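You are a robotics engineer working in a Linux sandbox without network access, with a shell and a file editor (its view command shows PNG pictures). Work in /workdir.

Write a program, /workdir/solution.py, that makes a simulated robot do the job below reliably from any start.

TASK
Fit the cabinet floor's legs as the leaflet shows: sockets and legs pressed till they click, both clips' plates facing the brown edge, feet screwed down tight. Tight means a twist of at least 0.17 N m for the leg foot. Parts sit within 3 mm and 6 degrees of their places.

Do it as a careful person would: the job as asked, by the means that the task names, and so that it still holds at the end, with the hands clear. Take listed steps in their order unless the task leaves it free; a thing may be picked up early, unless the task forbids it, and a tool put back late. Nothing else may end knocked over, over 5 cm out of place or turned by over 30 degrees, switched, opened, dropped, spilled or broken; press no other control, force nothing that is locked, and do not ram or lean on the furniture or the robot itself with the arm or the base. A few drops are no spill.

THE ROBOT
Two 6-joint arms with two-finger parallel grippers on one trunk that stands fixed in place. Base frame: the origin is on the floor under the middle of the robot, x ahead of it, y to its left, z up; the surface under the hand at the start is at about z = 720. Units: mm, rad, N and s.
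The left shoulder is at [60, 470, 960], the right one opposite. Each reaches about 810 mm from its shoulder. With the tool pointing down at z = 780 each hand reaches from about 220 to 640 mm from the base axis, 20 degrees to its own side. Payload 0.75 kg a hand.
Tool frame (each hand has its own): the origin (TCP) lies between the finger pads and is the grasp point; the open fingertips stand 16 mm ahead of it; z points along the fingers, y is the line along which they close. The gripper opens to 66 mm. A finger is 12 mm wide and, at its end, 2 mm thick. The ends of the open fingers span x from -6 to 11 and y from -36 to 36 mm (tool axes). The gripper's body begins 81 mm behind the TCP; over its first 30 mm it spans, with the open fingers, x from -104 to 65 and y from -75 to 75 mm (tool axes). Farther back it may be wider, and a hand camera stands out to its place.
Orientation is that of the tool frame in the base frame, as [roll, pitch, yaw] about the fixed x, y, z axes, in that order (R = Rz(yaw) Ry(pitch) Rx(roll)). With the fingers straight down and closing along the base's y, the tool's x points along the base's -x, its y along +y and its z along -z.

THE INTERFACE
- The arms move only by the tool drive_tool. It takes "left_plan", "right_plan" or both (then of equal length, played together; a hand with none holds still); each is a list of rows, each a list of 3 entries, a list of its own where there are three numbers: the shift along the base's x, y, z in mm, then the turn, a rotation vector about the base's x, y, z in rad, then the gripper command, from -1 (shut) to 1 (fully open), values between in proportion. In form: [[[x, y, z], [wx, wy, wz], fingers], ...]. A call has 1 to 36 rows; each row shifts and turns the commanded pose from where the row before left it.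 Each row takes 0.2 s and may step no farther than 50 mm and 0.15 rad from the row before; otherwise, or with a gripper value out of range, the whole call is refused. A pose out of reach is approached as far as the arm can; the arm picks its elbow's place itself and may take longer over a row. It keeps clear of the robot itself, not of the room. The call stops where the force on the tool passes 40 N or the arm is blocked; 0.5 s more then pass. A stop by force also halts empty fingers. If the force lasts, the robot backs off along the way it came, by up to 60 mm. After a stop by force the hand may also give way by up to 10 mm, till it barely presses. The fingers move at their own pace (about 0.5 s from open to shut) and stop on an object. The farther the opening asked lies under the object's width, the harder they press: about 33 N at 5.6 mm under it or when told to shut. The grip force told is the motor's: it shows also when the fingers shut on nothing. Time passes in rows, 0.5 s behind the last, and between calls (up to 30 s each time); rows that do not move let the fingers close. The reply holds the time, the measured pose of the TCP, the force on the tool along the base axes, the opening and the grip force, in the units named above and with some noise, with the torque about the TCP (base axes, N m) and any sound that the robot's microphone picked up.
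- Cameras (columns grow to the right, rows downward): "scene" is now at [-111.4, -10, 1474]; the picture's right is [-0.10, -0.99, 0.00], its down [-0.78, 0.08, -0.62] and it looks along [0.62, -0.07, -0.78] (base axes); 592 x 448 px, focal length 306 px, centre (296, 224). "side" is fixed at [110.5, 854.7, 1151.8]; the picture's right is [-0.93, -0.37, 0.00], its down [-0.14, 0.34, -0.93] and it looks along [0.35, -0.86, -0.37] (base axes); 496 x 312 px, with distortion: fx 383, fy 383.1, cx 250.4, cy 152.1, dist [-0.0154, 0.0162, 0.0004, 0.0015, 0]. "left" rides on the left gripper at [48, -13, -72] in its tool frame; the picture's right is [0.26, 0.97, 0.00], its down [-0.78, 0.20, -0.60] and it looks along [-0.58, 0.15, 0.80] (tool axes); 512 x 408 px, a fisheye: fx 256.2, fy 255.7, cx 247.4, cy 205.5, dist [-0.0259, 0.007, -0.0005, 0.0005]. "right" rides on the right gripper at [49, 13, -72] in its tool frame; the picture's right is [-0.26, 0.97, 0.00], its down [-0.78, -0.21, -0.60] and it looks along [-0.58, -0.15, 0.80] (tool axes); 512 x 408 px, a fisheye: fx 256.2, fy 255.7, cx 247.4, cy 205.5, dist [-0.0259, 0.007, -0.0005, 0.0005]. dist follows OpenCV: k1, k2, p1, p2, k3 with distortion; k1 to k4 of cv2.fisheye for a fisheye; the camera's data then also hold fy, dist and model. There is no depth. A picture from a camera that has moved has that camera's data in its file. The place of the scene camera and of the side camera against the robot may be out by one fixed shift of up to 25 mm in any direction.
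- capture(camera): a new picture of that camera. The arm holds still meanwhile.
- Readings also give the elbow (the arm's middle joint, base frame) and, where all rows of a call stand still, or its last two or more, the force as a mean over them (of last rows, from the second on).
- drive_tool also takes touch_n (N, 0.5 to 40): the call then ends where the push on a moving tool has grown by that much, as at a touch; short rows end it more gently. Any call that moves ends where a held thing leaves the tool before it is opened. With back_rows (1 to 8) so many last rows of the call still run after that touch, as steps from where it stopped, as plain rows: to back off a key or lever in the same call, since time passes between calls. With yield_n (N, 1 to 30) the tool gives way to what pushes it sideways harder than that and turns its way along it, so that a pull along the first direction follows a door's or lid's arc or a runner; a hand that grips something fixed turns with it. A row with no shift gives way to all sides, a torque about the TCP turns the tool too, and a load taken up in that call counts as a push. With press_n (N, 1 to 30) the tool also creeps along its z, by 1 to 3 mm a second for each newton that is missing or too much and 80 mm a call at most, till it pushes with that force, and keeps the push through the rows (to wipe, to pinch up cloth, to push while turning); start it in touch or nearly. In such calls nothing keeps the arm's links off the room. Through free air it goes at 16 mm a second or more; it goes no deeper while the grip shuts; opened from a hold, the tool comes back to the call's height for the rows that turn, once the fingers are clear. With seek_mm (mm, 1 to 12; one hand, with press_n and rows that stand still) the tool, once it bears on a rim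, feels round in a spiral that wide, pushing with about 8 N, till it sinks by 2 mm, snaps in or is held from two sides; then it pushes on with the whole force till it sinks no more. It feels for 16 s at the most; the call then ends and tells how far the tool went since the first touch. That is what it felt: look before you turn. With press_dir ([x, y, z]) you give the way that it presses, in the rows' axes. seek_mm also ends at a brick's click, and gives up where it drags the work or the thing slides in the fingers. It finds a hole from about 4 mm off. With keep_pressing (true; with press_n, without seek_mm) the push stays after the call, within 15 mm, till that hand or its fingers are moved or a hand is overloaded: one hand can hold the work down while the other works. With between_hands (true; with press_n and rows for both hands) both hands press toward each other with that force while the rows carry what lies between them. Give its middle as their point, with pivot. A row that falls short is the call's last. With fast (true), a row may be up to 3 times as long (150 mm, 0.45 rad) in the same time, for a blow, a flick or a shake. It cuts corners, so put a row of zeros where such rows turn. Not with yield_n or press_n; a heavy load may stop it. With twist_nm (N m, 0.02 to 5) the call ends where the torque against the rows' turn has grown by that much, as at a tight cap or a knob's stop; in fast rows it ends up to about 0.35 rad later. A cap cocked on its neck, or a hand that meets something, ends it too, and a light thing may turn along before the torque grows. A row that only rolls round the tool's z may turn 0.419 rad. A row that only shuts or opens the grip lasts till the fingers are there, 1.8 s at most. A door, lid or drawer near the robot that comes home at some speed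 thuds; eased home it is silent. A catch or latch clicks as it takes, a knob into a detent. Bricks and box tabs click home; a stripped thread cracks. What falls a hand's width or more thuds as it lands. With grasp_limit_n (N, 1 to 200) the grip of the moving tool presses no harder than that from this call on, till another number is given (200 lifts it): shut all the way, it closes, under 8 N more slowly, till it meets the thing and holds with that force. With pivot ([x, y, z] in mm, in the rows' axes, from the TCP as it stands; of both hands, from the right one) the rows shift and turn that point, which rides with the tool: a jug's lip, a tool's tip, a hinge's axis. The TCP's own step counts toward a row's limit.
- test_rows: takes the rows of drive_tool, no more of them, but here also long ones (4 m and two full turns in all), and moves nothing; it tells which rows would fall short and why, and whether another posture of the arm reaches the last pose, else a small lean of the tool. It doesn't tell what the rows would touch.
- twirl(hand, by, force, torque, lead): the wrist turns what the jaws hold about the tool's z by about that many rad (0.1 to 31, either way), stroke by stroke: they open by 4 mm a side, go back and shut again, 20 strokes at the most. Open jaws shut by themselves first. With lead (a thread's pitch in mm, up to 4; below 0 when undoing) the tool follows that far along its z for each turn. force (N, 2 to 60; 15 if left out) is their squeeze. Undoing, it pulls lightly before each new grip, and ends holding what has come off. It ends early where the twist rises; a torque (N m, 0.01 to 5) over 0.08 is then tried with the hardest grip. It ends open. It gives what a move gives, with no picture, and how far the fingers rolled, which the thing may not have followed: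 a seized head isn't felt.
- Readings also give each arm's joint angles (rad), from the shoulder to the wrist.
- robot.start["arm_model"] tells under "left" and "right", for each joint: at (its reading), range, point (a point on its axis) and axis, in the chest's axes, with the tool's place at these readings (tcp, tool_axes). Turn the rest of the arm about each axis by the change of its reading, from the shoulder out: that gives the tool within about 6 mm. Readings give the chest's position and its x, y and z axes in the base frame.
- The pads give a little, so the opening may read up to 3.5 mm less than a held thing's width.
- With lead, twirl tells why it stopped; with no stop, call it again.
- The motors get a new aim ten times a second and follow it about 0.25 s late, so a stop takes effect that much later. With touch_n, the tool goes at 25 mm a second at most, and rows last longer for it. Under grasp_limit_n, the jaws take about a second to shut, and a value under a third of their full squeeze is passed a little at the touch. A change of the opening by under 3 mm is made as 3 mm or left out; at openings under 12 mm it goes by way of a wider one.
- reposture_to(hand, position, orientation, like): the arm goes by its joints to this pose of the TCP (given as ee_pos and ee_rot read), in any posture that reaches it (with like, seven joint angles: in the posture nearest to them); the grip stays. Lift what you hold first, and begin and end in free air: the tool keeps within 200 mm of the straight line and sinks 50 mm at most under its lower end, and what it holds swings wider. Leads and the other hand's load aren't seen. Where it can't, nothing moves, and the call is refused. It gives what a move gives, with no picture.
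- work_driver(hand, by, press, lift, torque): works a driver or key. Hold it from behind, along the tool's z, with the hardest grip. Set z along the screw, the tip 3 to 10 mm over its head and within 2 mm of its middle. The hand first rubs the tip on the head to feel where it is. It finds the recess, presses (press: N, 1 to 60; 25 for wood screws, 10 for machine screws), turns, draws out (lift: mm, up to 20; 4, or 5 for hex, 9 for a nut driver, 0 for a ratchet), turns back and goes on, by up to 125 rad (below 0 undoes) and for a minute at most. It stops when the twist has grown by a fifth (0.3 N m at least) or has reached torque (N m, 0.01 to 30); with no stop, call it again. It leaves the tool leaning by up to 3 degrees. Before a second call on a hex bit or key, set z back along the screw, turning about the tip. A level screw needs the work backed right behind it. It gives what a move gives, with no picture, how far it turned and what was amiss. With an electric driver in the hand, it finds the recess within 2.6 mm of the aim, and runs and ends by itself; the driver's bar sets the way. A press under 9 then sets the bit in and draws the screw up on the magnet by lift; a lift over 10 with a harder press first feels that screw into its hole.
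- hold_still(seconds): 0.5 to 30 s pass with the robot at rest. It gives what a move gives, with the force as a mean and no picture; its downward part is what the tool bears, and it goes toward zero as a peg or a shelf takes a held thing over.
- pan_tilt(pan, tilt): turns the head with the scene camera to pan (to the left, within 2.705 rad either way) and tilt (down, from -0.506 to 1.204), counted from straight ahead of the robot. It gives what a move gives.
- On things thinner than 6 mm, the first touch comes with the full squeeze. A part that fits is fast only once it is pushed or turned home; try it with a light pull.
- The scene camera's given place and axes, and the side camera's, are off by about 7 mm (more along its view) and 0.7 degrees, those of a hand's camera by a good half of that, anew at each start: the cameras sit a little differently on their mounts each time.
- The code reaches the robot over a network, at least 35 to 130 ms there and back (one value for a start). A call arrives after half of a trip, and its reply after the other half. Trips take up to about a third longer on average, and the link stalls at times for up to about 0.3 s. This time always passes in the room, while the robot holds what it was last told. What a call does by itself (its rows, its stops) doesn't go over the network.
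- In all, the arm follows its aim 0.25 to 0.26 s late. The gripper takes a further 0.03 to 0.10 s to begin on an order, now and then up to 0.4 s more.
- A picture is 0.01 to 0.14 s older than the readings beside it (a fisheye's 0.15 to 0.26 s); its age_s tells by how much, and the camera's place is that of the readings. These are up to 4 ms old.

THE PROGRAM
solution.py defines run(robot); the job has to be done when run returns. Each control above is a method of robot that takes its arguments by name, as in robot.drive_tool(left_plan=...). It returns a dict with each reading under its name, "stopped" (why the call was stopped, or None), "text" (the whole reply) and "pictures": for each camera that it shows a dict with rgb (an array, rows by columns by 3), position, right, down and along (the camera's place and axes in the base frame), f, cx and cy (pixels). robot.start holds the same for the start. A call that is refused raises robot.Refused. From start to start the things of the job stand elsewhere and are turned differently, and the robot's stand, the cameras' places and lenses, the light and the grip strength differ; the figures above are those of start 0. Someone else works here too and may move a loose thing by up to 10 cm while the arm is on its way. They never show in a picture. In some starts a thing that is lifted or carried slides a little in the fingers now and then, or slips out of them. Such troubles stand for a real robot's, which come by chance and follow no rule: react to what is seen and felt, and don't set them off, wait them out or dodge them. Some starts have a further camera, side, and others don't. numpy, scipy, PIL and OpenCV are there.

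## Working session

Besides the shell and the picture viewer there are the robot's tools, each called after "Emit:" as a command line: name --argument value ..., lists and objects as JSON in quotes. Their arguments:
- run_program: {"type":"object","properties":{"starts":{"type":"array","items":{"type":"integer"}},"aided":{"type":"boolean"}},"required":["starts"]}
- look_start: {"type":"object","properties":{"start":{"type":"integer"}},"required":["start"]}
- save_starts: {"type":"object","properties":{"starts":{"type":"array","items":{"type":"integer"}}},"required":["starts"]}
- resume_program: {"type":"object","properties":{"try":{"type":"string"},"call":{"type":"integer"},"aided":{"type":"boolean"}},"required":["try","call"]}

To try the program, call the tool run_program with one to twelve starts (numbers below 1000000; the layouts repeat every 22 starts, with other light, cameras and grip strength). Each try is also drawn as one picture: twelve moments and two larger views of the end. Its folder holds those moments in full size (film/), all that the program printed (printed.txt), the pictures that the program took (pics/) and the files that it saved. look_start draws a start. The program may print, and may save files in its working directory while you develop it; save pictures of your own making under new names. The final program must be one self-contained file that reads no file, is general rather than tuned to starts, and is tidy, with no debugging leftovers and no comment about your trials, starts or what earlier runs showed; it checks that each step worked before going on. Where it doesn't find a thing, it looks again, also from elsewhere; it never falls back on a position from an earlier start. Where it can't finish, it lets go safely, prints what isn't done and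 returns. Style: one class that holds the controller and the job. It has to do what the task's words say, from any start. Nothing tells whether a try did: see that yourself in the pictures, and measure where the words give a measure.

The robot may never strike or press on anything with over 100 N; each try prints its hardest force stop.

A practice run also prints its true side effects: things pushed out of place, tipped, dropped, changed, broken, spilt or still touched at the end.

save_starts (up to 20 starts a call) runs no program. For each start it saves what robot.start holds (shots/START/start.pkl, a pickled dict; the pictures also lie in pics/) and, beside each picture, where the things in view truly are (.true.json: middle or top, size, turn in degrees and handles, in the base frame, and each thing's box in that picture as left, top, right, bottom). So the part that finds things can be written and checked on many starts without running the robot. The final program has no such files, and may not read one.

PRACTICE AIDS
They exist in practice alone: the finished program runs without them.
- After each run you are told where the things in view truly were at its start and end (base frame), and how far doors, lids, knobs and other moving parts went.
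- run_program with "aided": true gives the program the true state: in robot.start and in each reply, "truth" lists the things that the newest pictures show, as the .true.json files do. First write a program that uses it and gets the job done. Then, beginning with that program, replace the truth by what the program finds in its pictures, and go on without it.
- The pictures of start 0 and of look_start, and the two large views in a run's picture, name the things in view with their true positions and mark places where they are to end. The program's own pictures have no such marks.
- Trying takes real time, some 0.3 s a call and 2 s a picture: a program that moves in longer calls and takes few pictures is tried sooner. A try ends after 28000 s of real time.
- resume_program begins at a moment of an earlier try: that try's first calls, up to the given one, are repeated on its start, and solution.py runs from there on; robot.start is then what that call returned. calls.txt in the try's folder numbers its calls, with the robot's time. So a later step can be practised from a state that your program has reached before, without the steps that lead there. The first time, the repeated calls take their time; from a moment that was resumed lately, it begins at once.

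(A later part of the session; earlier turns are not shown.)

```bash
cd /workdir; cat src/c_parts.py
```

```text
# ---------------------------------------------------------------- the parts and the bench

PAD = np.array([3., 0, 7])
ALL_ROUND, HALF_ROUND, FINE_ROUND = range(0, 360, 30), range(0, 180, 15), range(0, 360, 15)


def grasp(height, spin, lean, pad=PAD):
    """The tool's pose in a part's frame, with a point of the pads at a height on the part's axis."""
    axes = pointing(spin, lean)
    return pose(height * Z - axes @ pad, axes)


def resting(skin, axes):
    """The pose in which a part with these axes touches a level surface at the origin."""
    return pose(-(skin @ axes[2]).min() * Z, axes)


def part_kind(name, solids, rests, grips, tint=(1, 0, 0), spins=FINE_ROUND, **traits):
    """A kind of part; angles are in degrees.

    rests: how it can lie, as a tilt, a spin about its own axis and the headings to try.
    grips: where the fingers can take it, as its width there, the height on its axis and the tool's leans.
    puts: tilts at which it can be let go on the floor, each with the tilt at which it then comes to rest.
    fits: the spins at which it fits its place. seat: how high its middle then is above the floor.
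    entry: how much higher than that it first meets what it goes into.
    """
    skin = edge_points(solids, 1e3 * Y, 7)[0]
    lies = [[spun(heading * DEG) @ resting(skin, turn(tilt * DEG * Y) @ turn(spin * DEG * Z)) for heading in headings]
            for tilt, spin, headings in rests]
    ways = [(grasp(height, spin * DEG, lean * DEG), width, 0.4 * (lean < 0) + (lean / traits['easy_lean']) ** 2)
            for width, height, leans in grips for lean in sorted({*leans, *(-lean for lean in leans)}) for spin in spins]
    grasps = Record(**dict(zip(('T', 'width', 'cost'), map(np.array, zip(*ways)))))
    return Record(name=name, solids=solids, skin=skin, lies=lies, grasps=grasps, tint=tint, outline=outline, spacing=2.5,
                  **traits)


SOCKET = part_kind(
    'socket', [tube(28, -7, -3), tube(21, -4, 17, bore=17.5), tube(4.4, -17.3, -6, at=(0, PEG_OFFSET)),
               tube(4.4, -17.3, -6, at=(0, -PEG_OFFSET))],
    rests=[(0, 0, [0]), (24, 0, ALL_ROUND), (36, 0, ALL_ROUND), (109, 0, ALL_ROUND), (180, 0, [0])],
    grips=[(42, 9, range(0, 71, 10)), (56, -5, range(90, 161, 10))], easy_lean=60,
    puts=[(0, 0), (30, 30), (105, 109)], fits=(0, 180), seat=6.7, entry=10.6)
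LEG = part_kind(
    'leg', [tube(15.9, -37.4, 37.4)], tint=(1.6, 0, -0.8), rests=[(90, 0, HALF_ROUND), (0, 0, [0])],
    grips=[(32, 18, range(0, 71, 5)), (32, 0, range(60, 121, 10)), (32, -18, range(125, 151, 10))], easy_lean=200,
    puts=[(90, 90)], fits=FINE_ROUND, seat=42.7, entry=18.4)
CLIP = part_kind(
    'clip', [tube(20.6, -7, 7, bore=16.6, gap=45 * DEG), block([-28.1, -19.8, -6.3], [-25.1, 19.8, 6.3]),
             block([-25.2, -4.9, -6.5], [-18, 4.9, 6.5])], tint=(-0.4, 0, 1.2),
    rests=[(0, 0, FINE_ROUND), (90, 0, HALF_ROUND), (90, 180, HALF_ROUND), (90, 90, ALL_ROUND)],
    grips=[(41, 5, range(0, 71, 10))], spins=(-15, 0, 15, 165, 180, 195), easy_lean=35,
    puts=[(0, 0), (25, 0)], fits=(0,), seat=31.7, entry=55.4)
FOOT = part_kind(
    'foot', [tube(25.1, 3.6, 14.8), tube(9.8, -14.9, 5)],
    rests=[(0, 0, [0]), (50, 0, ALL_ROUND), (90, 0, ALL_ROUND), (180, 0, [0])],
    grips=[(50, 8, range(0, 91, 10)), (50, 2.5, range(120, 146, 5))], easy_lean=90,
    puts=[(0, 0), (50, 50), (70, 50), (76, 50)], fits=FINE_ROUND, seat=81, entry=14)
KINDS = (SOCKET, LEG, CLIP, FOOT)
PLATE = pose([-26.6, 0, 0])


def close_up(kind):
    """A part's shape for close pictures, in which a leg may be lighter or darker than what lies behind it."""
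    return altered(kind, tint=(0, 0, 0)) if kind is LEG else kind


TABLE_LEVEL, BOARD_LEVEL = -30., -18.
TABLE_LOW, TABLE_HIGH = np.array([-203., -578]), np.array([330., 578])
BENCH = ([block([-400, -900, -80], [600, 900, TABLE_LEVEL]), block([-165, -440, -40], [155, 440, BOARD_LEVEL]),
          block([-FLOOR_HALF[0] - BROWN_EDGE, -FLOOR_HALF[1], -30], [*FLOOR_HALF, 0])]
         + [tube(19, -30, 0, at=(x, y)) for x in (80.25, -89.75) for y in (405, -405)]
         + [block([x - 6, y - 22.5, -30], [x + 6, y + 22.5, -6]) for x in (95.5, 64.5, -75, -106) for y in (255, -255)])
LEAFLET = Record(solids=[block([0, -210, -0.2], [297, 210, 0])], outline=outline, tint=WHITE_TINT, spacing=10)


# ---------------------------------------------------------------- clearances

def hand_points(opening):
    """Points on the hand in the tool's frame, and the room that each of them needs."""
    fingers = []
    for depth in (0, 4, 9, 15, 23, 32, 43, 56, 70, 85):
        front = 8.9 + 0.2 * depth if depth < 36 else 25
        thick = 2.1 + 0.44 * depth if depth < 36 else 34
        fingers += [(x, side * (opening / 2 + y), 15.5 - depth) for side in (1, -1) for y in (0, thick)
                    for x in (-0.9 - 0.37 * depth, 3, front)]
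    boxes = (((-20, -75, -105), (25, 75, -81), (2, 9, 2)), ((44, -28, -92), (65, 28, -72), (2, 4, 2)),
             ((-108, -22, -143), (-62, 22, -101), (3, 3, 2)), ((-60, -30, -140), (25, 30, -105), (3, 3, 2)),
             ((-35, -35, -235), (35, 35, -165), (2, 2, 2)))
    body = [np.array(low) + np.subtract(high, low) * index / np.subtract(counts, 1)
            for low, high, counts in boxes for index in np.ndindex(*counts)]
    points = np.array(fingers + body)
    return points, np.interp(-points[:, 2], [-15, 10, 70], [0, 2, 8])


def solid_set(bodies):
    """Bodies, each a list of solids with a pose, laid out for distance queries."""
    rows = [(apply(T, s.centre + (s.low + s.high) / 2 * Z), T[:3, :3], [s.radius, s.radius, (s.high - s.low) / 2], True)
            if s.radius else (apply(T, (s.low + s.high) / 2), T[:3, :3], (s.high - s.low) / 2, False)
            for solids, T in bodies for s in solids]
    return Record(**{key: np.array(column) for key, column in zip(('middle', 'axes', 'half', 'round'), zip(*rows))})


def distances(solids, points):
    """How far each point lies outside the nearest solid."""
    middle = points.mean(0)
    near = norm(solids.middle - middle) < norm(solids.half) + norm(points - middle).max() + 40
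    local = np.abs((points - solids.middle[near, None]) @ solids.axes[near])
    is_round = solids.round[near]
    local[is_round, :, 0] = norm(local[is_round, :, :2])
    local[is_round, :, 1] = 0
    beyond = local - solids.half[near, None]
    return (norm(np.maximum(beyond, 0)) + np.minimum(beyond.max(-1), 0)).min(0)



# ---------------------------------------------------------------- finding loose parts

CELL, MAP_LEVEL = 2.5, -5.
MAP = np.stack(np.meshgrid(np.arange(-330, 450, CELL), np.arange(-700, 700, CELL), [MAP_LEVEL], indexing='ij'), -1)[:, :, 0]
SKY = [turn(k * 2.4 * Z) @ turn(np.arcsin(np.sqrt((k + 0.5) / 14)) * Y) @ Z for k in range(12)]


def corners_of(low, high):
    return np.array([np.where(corner, high, low) for corner in np.ndindex(2, 2, 2)], float)


def support_level(point):
    """The height of the panel, board or table at a point in the floor's frame."""
    return max(s.high[2] for s in BENCH[:3] if s is BENCH[0] or (np.abs(point - (s.low + s.high) / 2) < (s.high - s.low) / 2)[:2].all())


def colour_maps(view, floor, white):
    """Maps of the bench from above, for grey and for orange: 1 on a part, -1 beside it and 0 where it isn't seen."""
    tone = np.log(view.rgb + 8) - white
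    warmth, redness, light = tone[..., 0] - tone[..., 2], tone[..., 0] - tone[..., 1], view.rgb[..., 1]
    grey = (0.13 - warmth) / 0.05
    off_panel = altered(view, clear=np.ones_like(view.clear))
    hide(off_panel, apply(floor, corners_of(BENCH[2].low - 6, BENCH[2].high + [6, 6, 0])))
    panel = off_panel.clear == 0
    if (panel & (grey > 0) & (view.clear > 0)).sum() > 200:
        shade = light / np.percentile(light[panel & (grey > 0) & (view.clear > 0)], 80)
        on_white = np.maximum((0.47 - shade) / 0.06, np.minimum((-0.055 - warmth) / 0.025, (0.88 - shade) / 0.05))
        grey = np.where(panel, np.minimum(grey, on_white), grey)
    pixels = project(view, apply(floor, MAP))
    return [sample(np.clip(image, -1, 1).astype(np.float32), pixels) * is_clear(view, pixels)
            for image in (grey, np.minimum(redness - 0.33, warmth - 0.55) / 0.06)]


def silhouette(kind, T, eye, window):
    """Which cells of a window of the map a part covers, seen from the eye; all in the floor's frame."""
    rays = unit(MAP[window] - eye)
    hits = first_hit(kind.solids, apply(inverse(T), eye), rays.reshape(-1, 3) @ T[:3, :3])
    return np.isfinite(hits).reshape(rays.shape[:2]).astype(np.float32)


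def match(colours, kind, T, eye, cell, search):
    """Slides a part's silhouette over the map. Returns how well it matches at best, and its pose there."""
    window, wider = (tuple(slice(c - half, c + half + 1) for c in cell) for half in (25, 25 + search))
    inside = silhouette(kind, T, eye, window)
    border = cv2.dilate(inside, np.ones((5, 5))) - inside
    scores = (cv2.matchTemplate(colours[wider], inside, cv2.TM_CCORR)
              - cv2.matchTemplate(np.maximum(colours[wider], 0), border, cv2.TM_CCORR)) / (inside.sum() + 1)
    shift = np.array(np.unravel_index(scores.argmax(), scores.shape)) - search
    return scores.max(), shifted(T, [*shift * CELL, 0])


def shading_error(view, kind, T):
    """How far a part's picture differs from the shading that light from above would give it."""
    eye = apply(inverse(T), view.T[:3, 3])
    sideways = unit(np.cross(eye, [0.36, 0.48, 0.8]))
    rays = unit((np.argwhere(np.ones((33, 33))) - 16) * 2.6 @ [sideways, np.cross(sideways, unit(eye))] - eye)
    depths = first_hit(kind.solids, eye, rays)
    inner = cv2.erode(np.isfinite(depths).reshape(33, 33).astype(np.uint8), np.ones((2, 2))).ravel() > 0
    points = eye + rays[inner] * (depths[inner, None] - 0.3)
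    pixels = project(view, apply(T, points))
    points, pixels = points[is_clear(view, pixels)], pixels[is_clear(view, pixels)]
    if len(points) < 20:
        return 1.
    lit = np.mean([np.isinf(first_hit(kind.solids, points, np.tile(way @ T[:3, :3], (len(points), 1)))) for way in SKY], 0)
    misfit = np.log(sample(view.rgb, pixels)[:, 2] + 10) - 0.6 * np.log(lit + 0.12)
    return np.abs(misfit - np.median(misfit)).mean()


def loose_part(kind, T, quality, known=0., merit=0.):
    """quality tells how well the part was seen, known how sure its spin or the way round it lies is."""
    return Record(kind=kind, T=T, quality=quality, known=known, merit=merit, misses=0, looks=0)


def appraise(view, floor, colours, cell, kind, start, level):
    """Fits a part to the picture from a rough pose on the bench and judges how well it explains what is seen."""
    eye = apply(inverse(floor), view.T[:3, 3])
    scale = view.focal[0] / norm(start[:3, 3] - eye)
    spread = [8, 8, 4, *[(12 if kind is CLIP or kind is LEG else 7) * DEG] * 3]
    fit = fit_pose([view], kind, floor @ start, spread, np.maximum(np.array([7, 5, 3, 2, 1]) * scale, 2))
    T = inverse(floor) @ fit.T
    cover = match(colours, kind, T, eye, cell, 1)[0]
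    if cover < 0.4 or fit.score < 0.3:
        return None
    height = T[2, 3] + (kind.skin @ T[2, :3]).min() - level
    tilt = angle_between(T[:3, 2], Z)
    oddness = min(abs(tilt - angle_between(lies[0][:3, 2], Z)) for lies in kind.lies) if kind is FOOT else 0
    merit = cover + fit.score + fit.agrees.sum() / 330 - (height / 25) ** 2 - (oddness / (35 * DEG)) ** 2
    if kind is not CLIP:
        merit -= 2.5 * shading_error(view, kind, fit.T)
    shown = is_clear(view, project(view, apply(fit.T, kind.skin * 1.1))).mean()
    return loose_part(kind, fit.T, (merit + 0.3 * min(scale, 1.5)) * shown ** 3, merit=merit)


def recognise(view, floor, colours, kinds, cell):
    """The kind and pose of part that best explain the picture around a cell of the map, or None."""
    eye, spot = apply(inverse(floor), view.T[:3, 3]), MAP[cell]

    def on_sight_line(z):
        return eye + (spot - eye) * (z - eye[2]) / (spot[2] - eye[2])

    def best_of(starts):
        parts = [appraise(view, floor, colours, cell, kind, T, level) for kind, T in starts]
        return max(filter(None, parts), key=lambda part: part.merit, default=None)

    level, guesses = support_level(on_sight_line(support_level(spot) + 15)), []
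    for kind in kinds:
        for lies in kind.lies:
            tries = [match(colours, kind, pose(on_sight_line(level + T[2, 3]), T[:3, :3]), eye, cell, 9) for T in lies]
            guesses += [(cover, kind, T) for cover, T in sorted(tries, key=lambda found: -found[0])[:3]]
    guesses.sort(key=lambda guess: -guess[0])
    part = best_of((kind, T) for cover, kind, T in guesses[:12] if cover > max(0.25, guesses[0][0] - 0.35))
    if part is None or part.quality < 0.7:
        return part
    sways = [np.r_[0, 0, 0, axis * 15 * DEG] for axis in (0 * X, X, -X, Y, -Y)]
    return best_of((part.kind, nudged(inverse(floor) @ part.T, sway)) for sway in sways) or part


def find_parts(view, floor, maps):
    """The loose parts that a picture shows."""
    eye, parts = apply(inverse(floor), view.T[:3, 3]), []
    below = (eye + (MAP - eye) * (TABLE_LEVEL + 15 - eye[2]) / (MAP_LEVEL - eye[2]))[..., :2]
    in_range = ((norm(MAP - eye) < min(430, 2.3 * (eye[2] - MAP_LEVEL))) & (np.abs(MAP[..., :2] - [60, 0]) < [290, 600]).all(-1)
                & (below > TABLE_LOW - 10).all(-1) & (below < TABLE_HIGH + 10).all(-1))
    for colours, kinds, least in zip(maps, ((SOCKET, LEG, FOOT), (CLIP,)), (0.45, 0.12)):
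        colours, open_cells = colours.copy(), in_range.astype(np.uint8)
        for _ in range(14):
            density = cv2.GaussianBlur(np.maximum(colours, 0), (0, 0), 5) * open_cells
            cell = np.unravel_index(density.argmax(), density.shape)
            if density[cell] < least:
                break
            part = recognise(view, floor, colours, kinds, cell)
            cv2.circle(open_cells, (int(cell[1]), int(cell[0])), 6 if part else 13, 0, -1)
            if part:
                window = tuple(slice(c - 34, c + 35) for c in cell)
                covered = cv2.dilate(silhouette(part.kind, inverse(floor) @ part.T, eye, window), np.ones((3, 3)))
                colours[window] *= 1 - covered
                where = apply(inverse(floor), part.T[:3, 3])[:2]
                if (all(norm(part.T[:3, 3] - other.T[:3, 3]) > 25 for other in parts)
                        and (where > TABLE_LOW - 5).all() and (where < TABLE_HIGH + 5).all()):
                    parts.append(part)
    return parts


def is_gone(view, floor, maps, part):
    """Whether the picture shows bare bench where a part should be."""
    eye, middle = apply(inverse(floor), [view.T[:3, 3], part.T[:3, 3]])
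    if norm(middle - eye) > min(430, 2.5 * (eye[2] - middle[2])):
        return False
    cell = np.round((eye + (middle - eye) * (MAP_LEVEL - eye[2]) / (middle[2] - eye[2]) - MAP[0, 0])[:2] / CELL).astype(int)
    window = tuple(slice(max(c - 25, 0), c + 26) for c in cell)
    inside = silhouette(part.kind, inverse(floor) @ part.T, eye, window)
    return (maps[part.kind is CLIP][window] * inside).sum() < -0.55 * inside.sum()


def bore_evidence(view, T):
    """Positive if the picture shows that a leg's +z end is the open one, negative if it shows the opposite."""
    eye = apply(inverse(T), view.T[:3, 3])
    end, a = np.sign(eye[2]), np.arange(24) * np.pi / 12
    face = end * LEG.solids[0].high * Z
    facing = unit(eye - face)[2] * end
    middle, rim = (project(view, apply(T, face + radius * np.c_[np.cos(a), np.sin(a), 0 * a])) for radius in (5, 13))
    if facing < 0.3 or not is_clear(view, np.r_[middle, rim]).all():
        return 0.
    middle, rim = (np.median(sample(view.rgb, pixels)[:, 1]) + 5 for pixels in (middle, rim))
    return end * np.clip((0.8 - middle / rim) / 0.2, -1, 1) * min(facing * view.focal[0] / norm(eye - face) / 0.6, 1)


def sight_pegs(view, T):
    """How far a socket seen side on is spun from the pose T, how doubtful that is and whether the pegs show clearly."""
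    bare = altered(SOCKET, solids=SOCKET.solids[:2])
    spread = [4, 4, 4, 2 * DEG, 2 * DEG, 2 * DEG]
    body = max((fit_pose([view], bare, shifted(T, T[:3, 2] * along), spread, (12, 8, 5, 3, 2, 2), T) for along in (-4, 0, 4)),
               key=lambda fit: fit.score).T
    covariance = np.diag([0.5] * 3 + [DEG] * 3) ** 2
    covariance[3:, 3:] += np.outer(body[:3, 2], body[:3, 2]) * (10 * DEG) ** 2
    fits = []
    for spin in range(0, 180, 12):
        fit = fit_pose([view], SOCKET, body @ spun(spin * DEG), covariance, (5, 3, 2, 2))
        on_pegs = (apply(inverse(fit.T), fit.edges.points)[:, 2] < -7.5) & fit.edges.bounding
        fit.merit, fit.spin = (fit.agrees[on_pegs] - 0.4).sum(), wrap(heading_of((inverse(T) @ fit.T)[:, 0]), np.pi)
        fits.append(fit)
    best = max(fits, key=lambda fit: fit.merit)
    rival = max((fit.merit for fit in fits if abs(wrap(fit.spin - best.spin, np.pi)) > 8 * DEG), default=0)
    doubt = np.sqrt(body[:3, 2] @ np.linalg.inv(best.information + np.linalg.inv(covariance))[3:, 3:] @ body[:3, 2])
    return Record(spin=best.spin, doubt=doubt, clear=best.merit > max(rival + 1, 3), merit=best.merit, rival=rival, fit=best)
```

```bash
cd /workdir; cat src/b_vision.py; cat dev/xtra.py dev/wrap.py dev/mk.sh dev/full2.py dev/mock.py dev/lib.py
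```

```text
# ---------------------------------------------------------------- shapes

def tube(radius, low, high, bore=0., at=(0, 0), gap=0.):
    """A round solid along z; gap is half the angle of a slot that opens toward +x."""
    return Record(radius=radius, low=low, high=high, bore=bore, centre=np.array([*at, 0.]), gap=gap)


def block(low, high):
    return Record(radius=0, low=np.array(low, float), high=np.array(high, float))


def first_hit(solids, origin, rays):
    """The distance along each ray to the solids, inf where it misses them."""
    nearest = np.full(len(rays), np.inf)
    rays = np.where(np.abs(rays) < 1e-9, 1e-9, rays)
    for s in solids:
        if not s.radius:
            a, b = (s.low + 0.05 - origin) / rays, (s.high - 0.05 - origin) / rays
            enter, leave = np.minimum(a, b).max(1), np.maximum(a, b).min(1)
        else:
            o, d = (origin - s.centre)[..., :2], rays[:, :2]
            square = (d * d).sum(1)
            middle = -(d * o).sum(1) / square
            miss = (o * o).sum(-1) / square - middle ** 2
            half = np.sqrt(np.maximum((s.radius - 0.05) ** 2 / square - miss, 0))
            a, b = (s.low + 0.05 - origin[..., 2]) / rays[:, 2], (s.high - 0.05 - origin[..., 2]) / rays[:, 2]
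            enter, leave = np.maximum(middle - half, np.minimum(a, b)), np.minimum(middle + half, np.maximum(a, b))
            if s.bore:
                half = np.sqrt(np.maximum((s.bore + 0.05) ** 2 / square - miss, 0))
                for _ in range(2):
                    at = o + d * enter[:, None]
                    in_slot = at[:, 0] > np.cos(s.gap) * norm(at)
                    through = (np.abs(np.maximum(enter, 0) - middle) < half) | (in_slot & (enter < middle - half))
                    enter = np.where(through, middle + half + 1e-6, np.where(in_slot, np.inf, enter))
                    enter = np.minimum(enter, 1e6)
        nearest = np.where((enter < leave) & (enter > 0), np.minimum(nearest, enter), nearest)
    return nearest


def edge_points(solids, eye, spacing):
    """Points and tangents along all edges of the solids, with the round sides' limbs from the eye."""
    points, tangents = [], []

    def line(a, b):
        n = max(1, round(norm(b - a) / spacing))
        points.append(a + np.outer((np.arange(n) + 0.5) / n, b - a))
        tangents.append(np.tile(unit(b - a), (n, 1)))

    for s in solids:
        if not s.radius:
            for corner in np.ndindex(2, 2, 2):
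                start = np.where(corner, s.high, s.low)
                for axis in np.flatnonzero(np.array(corner) == 0):
                    line(start, np.where(np.arange(3) == axis, s.high, start))
            continue
        for radius in filter(None, (s.radius, s.bore)):
            n = max(10, round(2 * (np.pi - s.gap) * radius / spacing))
            a = s.gap + (np.arange(n) + 0.5) / n * 2 * (np.pi - s.gap)
            for z in (s.low, s.high):
                points.append(s.centre + np.c_[radius * np.cos(a), radius * np.sin(a), np.full(n, z)])
                tangents.append(np.c_[-np.sin(a), np.cos(a), np.zeros(n)])
            offset = (eye - s.centre)[:2]
            angles = [s.gap, -s.gap] if s.gap else []
            if norm(offset) > radius and (radius == s.radius or s.gap):
                limbs = wrap(heading_of(offset) + np.array([1, -1]) * np.arccos(radius / norm(offset)))
                angles += list(limbs[np.abs(limbs) > s.gap])
            for a in angles:
                foot = s.centre + radius * np.array([np.cos(a), np.sin(a), 0])
                line(foot + s.low * Z, foot + s.high * Z)
    return np.concatenate(points), np.concatenate(tangents)


def outline(shape, eye):
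    """The edges seen from the eye: points, directions across them, and tints.

    Where an edge bounds the shape, the direction points away from it and the tint is the mix of colours
    that rises that way. Inner edges have no tint.
    """
    points, tangents = edge_points(shape.solids, eye, shape.spacing)
    rays = unit(points - eye)
    seen = first_hit(shape.solids, eye, rays) > norm(points - eye) - 0.8
    points, across = points[seen], unit(np.cross(tangents[seen], rays[seen]))
    plus, minus = (np.isinf(first_hit(shape.solids, eye, unit(points + 0.5 * s * across - eye))) for s in (1, -1))
    across[minus] *= -1
    return points, across, np.outer(plus != minus, shape.tint)


# ---------------------------------------------------------------- pictures

def make_view(picture):
    axes = Rotation.from_matrix(np.column_stack([picture[k] for k in ('right', 'down', 'along')])).as_matrix()
    rgb = cv2.GaussianBlur(np.asarray(picture['rgb'], np.float32), (0, 0), 0.6)
    view = Record(rgb=rgb, T=pose(picture['position'], axes), fisheye=picture.get('model') == 'fisheye',
                  focal=np.array([picture['f'], picture.get('fy', picture['f'])]),
                  centre=np.array([picture['cx'], picture['cy']]), dist=picture.get('dist', [0, 0, 0, 0]),
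                  clear=np.zeros(rgb.shape[:2], np.uint8))
    view.clear[3:-3, 3:-3] = 1
    if view.fisheye:
        rows, columns = np.indices(view.clear.shape)
        view.clear[np.hypot(columns - view.centre[0], rows - view.centre[1]) > 1.03 * view.focal[0]] = 0
    return view


def lens_gain(view, angle):
    return 1 + sum(k * angle ** (2 * i + 2) for i, k in enumerate(view.dist[:4]))


def project(view, points):
    local = (points - view.T[:3, 3]) @ view.T[:3, :3]
    off_axis = norm(local[..., :2]) + 1e-9
    if view.fisheye:
        angle = np.minimum(np.arctan2(off_axis, local[..., 2]), 1.5)
        radius = angle * lens_gain(view, angle)
    else:
        radius = off_axis / np.maximum(local[..., 2], 1e-3)
    return local[..., :2] * (radius / off_axis)[..., None] * view.focal + view.centre


def rays_through(view, pixels):
    plane = (np.asarray(pixels, float) - view.centre) / view.focal
    radius = norm(plane) + 1e-9
    angle = radius if view.fisheye else np.arctan(radius)
    for _ in range(5 * view.fisheye):
        angle = radius / lens_gain(view, angle)
    local = np.concatenate([plane * (np.sin(angle) / radius)[..., None], np.cos(angle)[..., None]], -1)
    return local @ view.T[:3, :3].T


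def on_level(view, pixels, z):
    rays = rays_through(view, pixels)
    return view.T[:3, 3] + rays * ((z - view.T[2, 3]) / np.minimum(rays[..., 2], -1e-3))[..., None]


def sample(image, pixels, method=cv2.INTER_LINEAR):
    grid = np.asarray(pixels, np.float32)
    if not grid.size:
        return np.zeros(grid.shape[:-1] + image.shape[2:], image.dtype)
    values = cv2.remap(image, grid.reshape(len(grid), -1, 2), None, method)
    return values.reshape(grid.shape[:-1] + image.shape[2:])


def is_clear(view, pixels):
    return sample(view.clear, pixels, cv2.INTER_NEAREST) > 0


def find_edges(view, points, across, tints, reach):
    """Searches across each expected edge. Returns what the pose fit needs of those in plain view."""
    pixels = project(view, points)
    slopes = np.stack([(project(view, points + 0.1 * axis) - pixels) * 10 for axis in np.eye(3)], -1)
    along = np.einsum('nij,nj->ni', slopes, np.cross(across, unit(points - view.T[:3, 3])))
    normals = unit(along[:, ::-1] * [1, -1])
    normals *= np.sign(np.einsum('ni,nij,nj->n', normals, slopes, across))[:, None]
    shown = is_clear(view, pixels + 2 * normals) & is_clear(view, pixels - 2 * normals)
    points, pixels, slopes, normals, tints = (a[shown] for a in (points, pixels, slopes, normals, tints))
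    bounding = tints.any(1)
    steps = np.arange(-reach - 1.5, reach + 1.6, 0.5)
    places = pixels[:, None] + steps[:, None] * normals[:, None]
    profile = sample(view.rgb, places)
    change = profile[:, 4:] - profile[:, :-4]
    rise = np.where(bounding[:, None], np.einsum('nsc,nc->ns', change, tints), norm(change) / 1.7)
    before, here, after, steps = rise[:, :-2], rise[:, 1:-1], rise[:, 2:], steps[3:-3]
    strength = np.maximum(here - 2, 0) / (np.abs(here) + np.where(bounding, 18, 8)[:, None])
    strength *= (here >= before) & (here > after) & is_clear(view, places[:, 3:-3])
    best = np.arange(len(points)), (strength * np.exp(-0.7 * (steps / reach) ** 2)).argmax(1)
    curve = np.minimum(before[best] - 2 * here[best] + after[best], -1e-3)
    offsets = steps[best[1]] + 0.25 * np.clip((before[best] - after[best]) / curve, -1, 1)
    return Record(points=points, pixels=pixels, normals=normals, offsets=offsets, strength=strength[best],
                  bounding=bounding, slopes=np.einsum('ni,nij->nj', normals, slopes))


def fit_pose(views, shape, start, spread, reaches=(8, 5, 3, 2, 2), expected=None):
    """Refines a shape's pose by its edges in the views.

    spread says how far the pose may lie from the expected one: six deviations, or a covariance.
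    The result holds the pose, its information matrix and the share of the edges that was found.
    """
    expected = start if expected is None else expected
    prior = np.diag(np.asarray(spread, float) ** -2) if np.ndim(spread) == 1 else np.linalg.inv(spread)
    T = start
    for reach in reaches:
        found = []
        for view in views:
            points, across, tints = shape.outline(shape, apply(inverse(T), view.T[:3, 3]))
            found.append(find_edges(view, apply(T, points), across @ T[:3, :3].T, tints, reach))
        e = Record(**{key: np.concatenate([vars(f)[key] for f in found]) for key in vars(found[0])})
        jacobian = np.c_[e.slopes, np.cross(e.points - T[:3, 3], e.slopes)]
        trust = np.where(e.bounding, 1, 0.4)
        step, drift = np.zeros(6), difference(T, expected)
        for scale in np.linspace(reach, max(0.25 * reach, 0.5), 5):
            misfit = e.offsets - jacobian @ step
            weights = trust * e.strength / (1 + (misfit / scale) ** 2) ** 2 / max(scale, 0.7) ** 2
            information = jacobian.T @ (jacobian * weights[:, None])
            step = np.linalg.solve(information + prior, jacobian.T @ (weights * e.offsets) - prior @ drift)
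        T = nudged(T, step)
    agrees = np.minimum(2 * e.strength, 1) * np.exp(-0.5 * (e.offsets - jacobian @ step) ** 2)
    return Record(T=T, information=information, edges=e, agrees=agrees, count=len(agrees),
                  score=(trust * agrees).sum() / (trust.sum() + 3))


# ---------------------------------------------------------------- the floor and the fingers

FLOOR_HALF, FLOOR_THICKNESS, BROWN_EDGE = np.array([112.25, 190.]), 18., 9.5
HOLES = np.array([[x, y, 0] for x in (-68.35, 67.95) for y in (139.65, -139.65)])
PEG_OFFSET, HOLE_RADIUS = 16., 4.8
WHITE_TINT = (0.4, 0, -1.2)


def floor_outline(shape, eye):
    """The edges of the floor's white face, its holes and the parts fitted to it; the brown edge is toward -x."""
    points, tangents = edge_points([block([*-FLOOR_HALF, 0], [*FLOOR_HALF, 1e-3])], eye, 5)
    keep = (points[:, 2] == 0) & (tangents[:, 2] < 0.5)
    points, tangents = points[keep], tangents[keep]
    outward = np.abs(tangents[:, [1, 0, 2]]) * np.sign(points)
    white_side_shows = (((eye - points) * outward).sum(1) > 0) & (outward[:, 0] >= 0)
    points[white_side_shows, 2] = -FLOOR_THICKNESS
    a = np.arange(14) * np.pi / 7
    ring = np.c_[np.cos(a), np.sin(a), 0 * a]
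    holes = [hole + side * PEG_OFFSET * Y + HOLE_RADIUS * ring for hole in HOLES for side in (1, -1)]
    points, outward = np.concatenate([points] + holes), np.concatenate([outward] + [-ring] * len(holes))
    across = unit(np.cross(np.cross(outward, Z), points - eye))
    across *= np.sign((across * outward).sum(1) + 1e-9)[:, None]
    pieces = [(points, across, np.tile(WHITE_TINT, (len(points), 1)))]
    for kind, T in shape.fitted:
        points, across, tints = outline(kind, apply(inverse(T), eye))
        keep = tints.any(1) & (apply(T, points)[:, 2] > -0.5)
        keep[::2] &= norm(T[:3, 3] - eye) < 170
        pieces.append((apply(T, points[keep]), across[keep] @ T[:3, :3].T, tints[keep]))
    points, across, tints = (np.concatenate(a) for a in zip(*pieces))
    seen = np.ones(len(points), bool)
    for kind, T in shape.fitted:
        seen &= first_hit(kind.solids, apply(inverse(T), eye), unit(points - eye) @ T[:3, :3]) > norm(points - eye) - 1
    return points[seen], across[seen], tints[seen]


def floor_shape(fitted=()):
    return Record(outline=floor_outline, fitted=fitted)


def finger_outline(shape, eye):
    """The straight edges of both fingertips, in the tool's frame."""
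    points, across = [], []
    for side in (1, -1):
        y, mirror = shape.opening / 2, np.array([1, side, 1])
        for a, b, outward, n in (((-0.9, y, 15.5), (8.9, y, 15.5), Z, 5),
                                 ((-0.9, y, 15.5), (-17.3, y + 4.6, -29.5), -X - Y, 16),
                                 ((8.9, y + 2.1, 15.5), (15.9, y + 17.3, -19.5), X + Y, 16)):
            a, b = a * mirror, b * mirror
            line = a + np.outer(np.linspace(0.12, 0.88, n), b - a)
            normal = unit(np.cross(b - a, line - eye))
            points.append(line)
            across.append(normal * np.sign(normal @ (outward * mirror))[:, None])
    points = np.concatenate(points)
    return points, np.concatenate(across), np.tile((0.5, 0.5, 0), (len(points), 1))


def finger_hulls(opening, side):
    """Convex pieces that hide what one finger hides from the hand's camera, in the tool's frame."""
    tip = [(-1.4, -0.3, 16), (9.4, -0.3, 16), (9.4, 2.5, 16), (-1.4, 2.5, 16)]
    waist = [(-14.5, 3.3, -20), (16.4, -0.3, -20), (16.4, 18, -20)]
    root = [(-36, 9, -80), (22, -0.3, -80), (22, 30, -80)]
    boss = [(x, y, z) for y in (8, 33) for x, z in ((12, -23), (21, -30), (24, -40), (24, -80))]
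    return [(np.array(piece) + opening / 2 * Y) * [1, side, 1] for piece in (tip + waist, waist + root, boss)]


def hide(view, corners):
    """Marks the picture of a convex body as not to be used."""
    between = corners[:, None, None] + np.linspace(0, 0.5, 4)[:, None] * (corners[None] - corners[:, None])[:, :, None]
    hull = cv2.convexHull(np.round(project(view, between.reshape(-1, 3))).astype(np.int32))
    cv2.fillConvexPoly(view.clear, hull, 0)


def whiteness(view):
    """A map that is high on the floor's white face, whatever the camera's colour cast."""
    blueness = np.log((view.rgb[..., 2] + 8) / (view.rgb[..., 0] + 8))
    bright = view.rgb[..., 2] / np.percentile(view.rgb[..., 2][view.clear > 0], 97)
    white = np.median(blueness[(bright > 0.85) & (view.clear > 0)])
    return (np.clip(1.6 - (white - blueness) / 0.13, 0, 1) * np.clip(bright / 0.2 - 1.5, 0, 1)).astype(np.float32)


def white_of(view, floor):
    """The camera's colour cast, as the logarithm of the colour that it gives the floor's white face."""
    pixels = project(view, apply(floor, np.c_[np.argwhere(np.ones((11, 19))) * 20 - [100, 180], np.zeros(209)]))
    tones = np.log(sample(view.rgb, pixels[is_clear(view, pixels)]) + 8)
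    return np.median(tones - tones[:, 1:2], 0)


def search_floor(view, around, extent, angles):
    """The floor's rough pose: where a white rectangle of its size best matches the picture."""
    cell, border = 4., 5
    half = np.round(FLOOR_HALF / cell).astype(int)
    template = np.pad(np.ones(2 * half + 1, np.float32), border, constant_values=-3)
    cells = half + border + int(extent / cell)
    grid = np.pad(np.moveaxis(np.indices(2 * cells + 1), 0, -1) - cells, ((0, 0), (0, 0), (0, 1))) * cell
    white, best = (2 * whiteness(view) - 1) * view.clear, (-np.inf, None)
    for angle in angles:
        frame = around @ spun(angle)
        match = cv2.matchTemplate(sample(white, project(view, apply(frame, grid))), template, cv2.TM_CCORR)
        at = np.array(np.unravel_index(match.argmax(), match.shape))
        if match.max() > best[0]:
            best = match.max(), frame @ pose(grid[tuple(at + half + border)])
    return best[1]


import sys,functools
VIEWS=[]; REAL=time.time()
def D(v): return np.asarray(v)*[1,1,1,57.3,57.3,57.3]
def pdesc(J,p):
    T=inverse(J.floor)@p.T
    return '%s(%.0f %.0f %.0f t%.0f h%.0f q%.1f k%.1f)'%(p.kind.name,*T[:3,3],angle_between(T[:3,2],Z)/DEG,heading_of(T[:,2] if abs(T[2,2])<.99 else T[:,0])/DEG,getattr(p,'quality',0),p.known)
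def rdesc(J,r):
    if r is None: return None
    G=r.grasp; W=r.goal@G
    return '%s cost %.1f %s lean %.0f%s op %.0f -> goal %s tilt %.0f tool head %.0f lean %.0f'%(r.arm.name,r.cost,'held' if r.part is r.arm.held else pdesc(J,r.part),angle_between(G[:3,2],-Z)/DEG,'' if G[2,0]<=1e-6 else 'hi',r.opening,np.round(apply(inverse(J.floor),r.goal[:3,3])),angle_between(r.goal[:3,2],Z)/DEG,heading_of(W[:,1])/DEG-90,angle_between(W[:3,2],-Z)/DEG)
def flat(o):
    if isinstance(o,Record):
        if any(o is k for k in KINDS): return ('K',o.name)
        return ('R',{k:flat(v) for k,v in vars(o).items()})
    if isinstance(o,list): return [flat(v) for v in o]
    return o
def unflat(o):
    if isinstance(o,tuple) and len(o)==2 and isinstance(o[0],str):
        return [k for k in KINDS if k.name==o[1]][0] if o[0]=='K' else Record(**{k:unflat(v) for k,v in o[1].items()})
    if isinstance(o,list): return [unflat(v) for v in o]
    return o
_fit=fit_pose; LAST=[None]; FITS=[]
def fit_pose(*a,**k): LAST[0]=_fit(*a,**k); FITS.append(LAST[0]); del FITS[:-40]; return LAST[0]
_pegs=sight_pegs
def sight_pegs(view,T):
    p=_pegs(view,T); say('  pegs spin %.1f doubt %.1f merit %.1f rival %.1f score %.2f'%(p.spin/DEG,p.doubt/DEG,p.merit,p.rival,p.fit.score),p.clear,np.round(p.fit.T[:3,3]-T[:3,3],1)); note(('socket',p.fit.T),('prior',T)); return p
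def note(*things):
    if VIEWS: VIEWS[-1][6].extend(things)
class Exp(LegFitter):
    depth=0
    def dump(s):
        pickle.dump(dict(floor=s.floor,leaflet=flat(s.leaflet),arms=flat(s.arms),places=[(p.filled,p.done) for p in s.places],loose=flat(s.loose),last_seen=s.last_seen),open('state%d.pkl'%(len(LOG)-1),'wb'))
        save(); pickle.dump((VIEWS,s.floor),open('views.pkl','wb'))
    def restore(s,d):
        s.floor=d['floor']; s.leaflet=unflat(d['leaflet']); s.loose=[Record(**{'misses':0,'looks':0,**vars(p)}) for p in unflat(d['loose'])]; s.last_seen=d['last_seen']
        for a,v in zip(s.arms,unflat(d['arms'])): vars(a).update(vars(v))
        for p,f in zip(s.places,d['places']): p.filled,p.done=f
        s.take_in(s.robot.start)
    def look(s,arm):
        v=LegFitter.look(s,arm); f=sys._getframe(1); names=[]
        while f and len(names)<2:
            if f.f_code.co_name not in names: names.append(f.f_code.co_name)
            f=f.f_back
        VIEWS.append((len(LOG)-1,arm.name,v.tool,v.T,arm.opening,'/'.join(names),[])); return v
    def set_up(s):
        if 'STATE' in globals(): s.restore(STATE); return True
        ok=LegFitter.set_up(s); say('setup',ok,s.floor[:3,3],' '.join(pdesc(s,p) for p in s.loose)); return ok
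    def advance(s,pl):
        s.dump(); say('== %s %d  real %.0f'%(pl.kind.name,pl.hole,time.time()-REAL),'held' if any(a.held for a in s.arms) else '')
        try: return LegFitter.advance(s,pl)
        except RuntimeError as e: say('SETBACK',e); raise
    def drive(s,arm,rows,**k):
        o=LegFitter.drive(s,arm,rows,**k)
        if o['stopped'] and 'torque grew' not in o['stopped'] or o.get('heard') not in (None,'snap'): say('  !!',arm.name,o['stopped'],o.get('heard'),arm.force)
        return o
    def take_stock(s,arm):
        old=[(p,p.T,p.kind) for p in s.loose]; v=LegFitter.take_stock(s,arm)
        ch=['-'+pdesc(s,p) for p,T,k in old if not s.is_loose(p)]+['+'+pdesc(s,p) for p in s.loose if not any(p is o[0] for o in old)]+['~'+pdesc(s,p) for p,T,k in old if s.is_loose(p) and (p.kind is not k or norm(p.T[:3,3]-T[:3,3])>6 or abs(p.T[:3,2]@T[:3,2])<.97)]
        note(*[(p.kind.name,p.T) for p in s.loose])
        if ch and hasattr(s,'began'): say('  stock',' '.join(ch))
        return v
    def examine(s,part,attempt): say('  examine',pdesc(s,part),attempt); LegFitter.examine(s,part,attempt); say('  ->',pdesc(s,part))
    def search(s,*a,**k): say('  search'); LegFitter.search(s,*a,**k); say('  searched short',s.shortfall())
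    def plan_next(s,pl):
        s.began=1; t=time.time(); r=LegFitter.plan_next(s,pl); say('  next %.1fs'%(time.time()-t),rdesc(s,r)); return r
    def put_down(s,r): say('  put',rdesc(s,r)); LegFitter.put_down(s,r)
    def pick(s,r):
        T=r.part.T; ok=LegFitter.pick(s,r); say('  pick',ok,'score %.2f'%LAST[0].score,D(difference(r.part.T,T)),r.arm.opening); return ok
    def check_hold(s,arm):
        T=arm.held.T; v=LegFitter.check_hold(s,arm); f=next((f for f in FITS if f.T is arm.held.T),LAST[0])
        say('  hold %.2f'%f.score,D(difference(arm.held.T,T))); note((arm.held.kind.name,v.tool@arm.held.T)); return v
    def locate_floor(s,v):
        F=s.floor; T=LegFitter.locate_floor(s,v); f=LAST[0]; c=v.tool[:3,3]*[1,1,0]+[0,0,750]
        say('  floor %.2f %d'%(f.score,f.count),apply(T@inverse(F),c)-c,rotvec(T@inverse(F))/DEG,'MOVED' if s.floor is not F else ''); note(('floor',T)); return T
    def insert(s,pl,spin):
        W=s.floor@pl.local@spin@inverse(pl.arm.held.T); say('  insert head %.0f lean %.0f strain %.1f'%(heading_of(W[:,1])/DEG-90,angle_between(W[:3,2],-Z)/DEG,s.strain(pl.arm,W)))
        g=LegFitter.insert(s,pl,spin); say('  inserted',None if g is None else '%.1f'%(pl.kind.entry-s.height_over(pl.arm,g))); return g
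    def settle(s,arm,goal,within=.8,tries=5):
        n=len(LOG); e=LegFitter.settle(s,arm,goal,within,tries)
        if within<.8: say('  settle %.1f in %d'%(e,len(LOG)-n))
        return e
    def push(s,arm,goal,force):
        o=LegFitter.push(s,arm,goal,force); d=(s.tool(arm)@arm.held.T-goal@arm.held.T)[:3,3]; say('  push',force,d,'F',arm.force,o.get('heard') or ''); return o
    def inspect(s,pl):
        d=LegFitter.inspect(s,pl); say('  inspect %.2f'%LAST[0].score,None if d is None else D(d)); note((pl.kind.name,LAST[0].T)); return d
    def home_in(s,arm,goal,tip,*a,**k):
        n=len(LOG); LegFitter.home_in(s,arm,goal,tip,*a,**k); say('  home',len(LOG)-n,apply(s.tool(arm),tip)-apply(goal,tip),'%.1f'%(norm(difference(s.tool(arm),goal)[3:])/DEG)); s.homed=goal,tip
    def sink(s,arm,by,rows):
        o=LegFitter.sink(s,arm,by,rows); goal,tip=s.homed; say('  sink',by,apply(s.tool(arm),tip)-apply(goal,tip)+2.5*Z,'F',arm.force); return o
    def orbit(s,arm,axis,hold,a,b,*x,**k):
        o=LegFitter.orbit(s,arm,axis,hold,a,b,*x,**k)
        if 'twist_nm' in k or 'step' in k:
            C=s.tool(arm)@inverse(hold); say('  stroke %.0f of %.0f lean %.0f'%(wrap(a-heading_of((inverse(axis)@C)[:,0])-1.5)/DEG+1.5/DEG,(a-b)/DEG,angle_between(hold[:3,2],-Z)/DEG),C[:3,3]-axis[:3,3],'tilt %.1f'%(angle_between(C[:3,2],axis[:3,2])/DEG),'F',arm.force,'Mz',o[arm.name+'_wrist_torque'][2],'op',arm.opening,'STOP' if o['stopped'] else '')
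        return o
    def sight_foot(s,pl,foot):
        T,h=LegFitter.sight_foot(s,pl,foot); say('  foot height %.1f'%h,'shift',T[:3,3]-foot[:3,3]); note(('foot',T)); return T,h
    def sight_clip(s,pl):
        T,a=LegFitter.sight_clip(s,pl); say('  clip',None if a is None else '%.1f'%(a/DEG),T[:3,3],[ (t['centre'],t['yaw']) for t in s.robot.truth if ('clip' in t['name'] and norm(t['centre']-T[:3,3])<30) or 'floor' in t['name']]); note(('clip',T@spun(a or 0))); return T,a
    def square_clip(s,pl): s.dump(); say('== square',pl.hole,'real %.0f'%(time.time()-REAL)); return LegFitter.square_clip(s,pl)
def run(robot):
    r=Proxy(robot); J=Exp(r)
    try: main(r,J)
    except Exception: traceback.print_exc(); say('CRASH',traceback.format_exc()[-600:])
    finally: J.dump()

import pickle,time,traceback
np.set_printoptions(precision=2, suppress=True, linewidth=170)
def say(*a):
    with open('out.txt','a') as f: print('[%d]'%(len(LOG)-1),*a,file=f)
LOG=[]
def _strip(o):
    o=dict(o)
    if o.get('pictures'): o['pictures']={c:{k:v for k,v in p.items() if k!='rgb'} for c,p in o['pictures'].items()}
    return o
class Proxy:
    def __init__(s,r): s.r=r; s.start=r.start; s.Refused=r.Refused; LOG.append(('start',{},_strip(r.start))); s.truth=r.start.get('truth',[])
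    def __getattr__(s,name):
        def f(**kw):
            o=getattr(s.r,name)(**kw); LOG.append((name,kw,_strip(o)))
            if o.get('truth'): s.truth=o['truth']
            return o
        return f
def save(): pickle.dump(LOG,open('log.pkl','wb'))
def true_pose(t):
    return np.array(t['centre'],float)
def near(r,name,p): return min((t for t in r.truth if t['name']==name),key=lambda t:norm(np.array(t['centre'])[:2]-p[:2]))
def brief(t): return '%s %s yaw %g tilt %g z %s'%(t['name'],t['centre'],t['yaw'],t['tilt'],t['foot_top_z'])
#!/bin/bash
# mk.sh experiment.py [state.pkl]
cd /workdir
cat src/[a-z]_*.py dev/wrap.py dev/xtra.py dev/$1 > solution.py
if [ -n "$2" ]; then python3 -c "print('STATE=pickle.loads(%r)'%open('$2','rb').read())" >> solution.py; fi
python3 -m py_compile solution.py
def main(r,J):
    J.run(); J.dump()
    if all(p.done for p in J.places):
        pl=J.places[8]; real=pl.local
        for off in (8,0):
            pl.local=real@spun(off*DEG); say('target',off); pl.done=False
            say(J.square_clip(pl))
        J.stand_down()
# kinematic mock: python3 dev/mock.py run state 'code'
import sys,os,pickle
src=open('/workdir/solution.py').read(); os.makedirs('/workdir/tmp/mock',exist_ok=True); os.chdir('/workdir/tmp/mock'); open('out.txt','w').close()
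exec(compile(src,'solution.py','exec'))
run_,n=sys.argv[1],int(sys.argv[2])
L=pickle.load(open(f'/workdir/runs/{run_}/log.pkl','rb'))
STATE=pickle.load(open(f'/workdir/runs/{run_}/state{n}.pkl','rb'))
class Mock:
    class Refused(Exception): pass
    def __init__(s):
        last=[o for _,_,o in L[:n+1] if 'left_ee_pos' in o][-1]; s.start={**L[0][2],**last,'pictures':{}}; s.state=dict(s.start); s.pic={c:p for _,_,o in L for c,p in (o.get('pictures') or {}).items()}; s.C={}; s.q={}; s.sh={}; s.turned=0; s.width=48.4
        for h in('left','right'):
            s.sh[h]=np.round(np.add(s.start['arm_model'][h]['point'][1],s.start['chest position']))
            q=s.q[h]=solve(s.sh[h],pose(last[h+'_ee_pos'],Rotation.from_euler('xyz',last[h+'_ee_rot']).as_matrix())); s.C[h]=forward(s.sh[h],q-droop(s.sh[h],q))
    def drive_tool(s,twist_nm=None,grasp_limit_n=None,**plans):
        stop=None
        for k,rows in plans.items():
            h=k[:-5]; assert 1<=len(rows)<=36
            for d,w,g in rows:
                assert norm(d)<=50 and norm(w)<=.15 and -1<=g<=1
                if twist_nm:
                    if s.turned>22.2: stop='torque grew'; s.C[h]=forward(s.sh[h],s.q[h]-droop(s.sh[h],s.q[h])); break
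                    s.turned-=w[2]
                s.C[h]=nudged(s.C[h],np.r_[d,w]); c=solve(s.sh[h],s.C[h]); c=c+droop(s.sh[h],s.q[h]); s.q[h]=np.clip(s.q[h],c-PLAY,c+PLAY)
                s.state[h+'_opening']=(g+1)*33 if g>-1 else s.width
            T=forward(s.sh[h],s.q[h]); s.state[h+'_ee_pos']=T[:3,3].tolist(); s.state[h+'_ee_rot']=Rotation.from_matrix(T[:3,:3]).as_euler('xyz').tolist()
        return {**s.state,'stopped':stop,'heard':'snap'}
    def capture(s,camera): return {**s.state,'pictures':{camera:{**s.pic[camera],'rgb':np.full((408,512,3),90,np.uint8)}}}
M=Mock(); r=Proxy(M); J=Exp(r); J.set_up(); P=J.places
exec(sys.argv[3]); print(open('out.txt').read())
import pickle,time,sys,glob,json,os
for _f in sorted(glob.glob('/workdir/src/[a-z]_*.py')): 
    if os.path.basename(_f)[0] in globals().get('PARTS','ab'): exec(compile(open(_f).read(),_f,'exec'))
np.set_printoptions(precision=2, suppress=True, linewidth=170)
def load(run):
    L=pickle.load(open(f'/workdir/runs/{run}/log.pkl','rb'))
    return L
def draw(view,fits,crop=None,sc=2,gain=1):
    im=np.clip(view.rgb*gain,0,255).astype(np.uint8)[...,::-1]
    x0,y0,x1,y1=crop or (0,0,im.shape[1],im.shape[0])
    im=cv2.resize(cv2.copyMakeBorder(im,300,300,300,300,0)[y0+300:y1+300,x0+300:x1+300],None,fx=sc,fy=sc,interpolation=cv2.INTER_CUBIC)
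    for f in fits:
        for u,a,b in zip(project(view,f.edges.points),f.agrees,f.edges.bounding):
            cv2.circle(im,(int((u[0]-x0+.5)*sc),int((u[1]-y0+.5)*sc)),1,((0,255,0) if b else (255,255,0)) if a>.4 else (0,0,255),-1)
    return im
def label(im,t):
    for i,l in enumerate(str(t).split('\n')): cv2.putText(im,l,(4,14+14*i),0,.45,(0,0,0),3); cv2.putText(im,l,(4,14+14*i),0,.45,(0,255,255),1)
    return im
def sheet(ims,cols,out='/workdir/tmp/a.png'):
    h=max(i.shape[0] for i in ims); w=max(i.shape[1] for i in ims)
    ims=[cv2.copyMakeBorder(i,0,h-i.shape[0],0,w-i.shape[1],0) for i in ims]
    while len(ims)%cols: ims.append(np.zeros_like(ims[0]))
    cv2.imwrite(out,np.vstack([np.hstack(ims[i:i+cols]) for i in range(0,len(ims),cols)]))
def load(run):
    L=pickle.load(open(f'/workdir/runs/{run}/log.pkl','rb')); return L
def pic(run,L,i,cam):
    p=dict(L[i][2]['pictures'][cam])
    if 'rgb' not in p: p['rgb']=cv2.imread(f'/workdir/runs/{run}/pics/{i:03d}_{cam}.png')[...,::-1]
    return p
def views_of(run):
    L=load(run); V,F=pickle.load(open(f'/workdir/runs/{run}/views.pkl','rb')); out=[]
    for i,h,tool,T,op,tag,*notes in V:
        v=make_view(pic(run,L,i,h)); v.i,v.h,v.tool,v.T,v.opening,v.tag,v.bare=i,h,tool,T,op,tag,v.clear.copy(); v.truth=L[i][2].get("truth",[]); v.notes=notes[0] if notes else []
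        for side in (1,-1):
            for c in finger_hulls(op,side): hide(v,apply(tool,c))
        out.append(v)
    return out,F
def pic(run,L,i,cam):
    p=dict(L[i][2]['pictures'][cam])
    if 'rgb' not in p:
        k=sum(1 for n,kw,o in L[:i+1] if cam in (o.get('pictures') or {}))
        fs=sorted(glob.glob(f'/workdir/runs/{run}/pics/*_{cam}.png'),key=lambda f:int(os.path.basename(f).split('_')[0]))
        n=sum(1 for n,kw,o in L if cam in (o.get('pictures') or {}))
        p['rgb']=cv2.imread(fs[k-1+len(fs)-n])[...,::-1]
    return p
```

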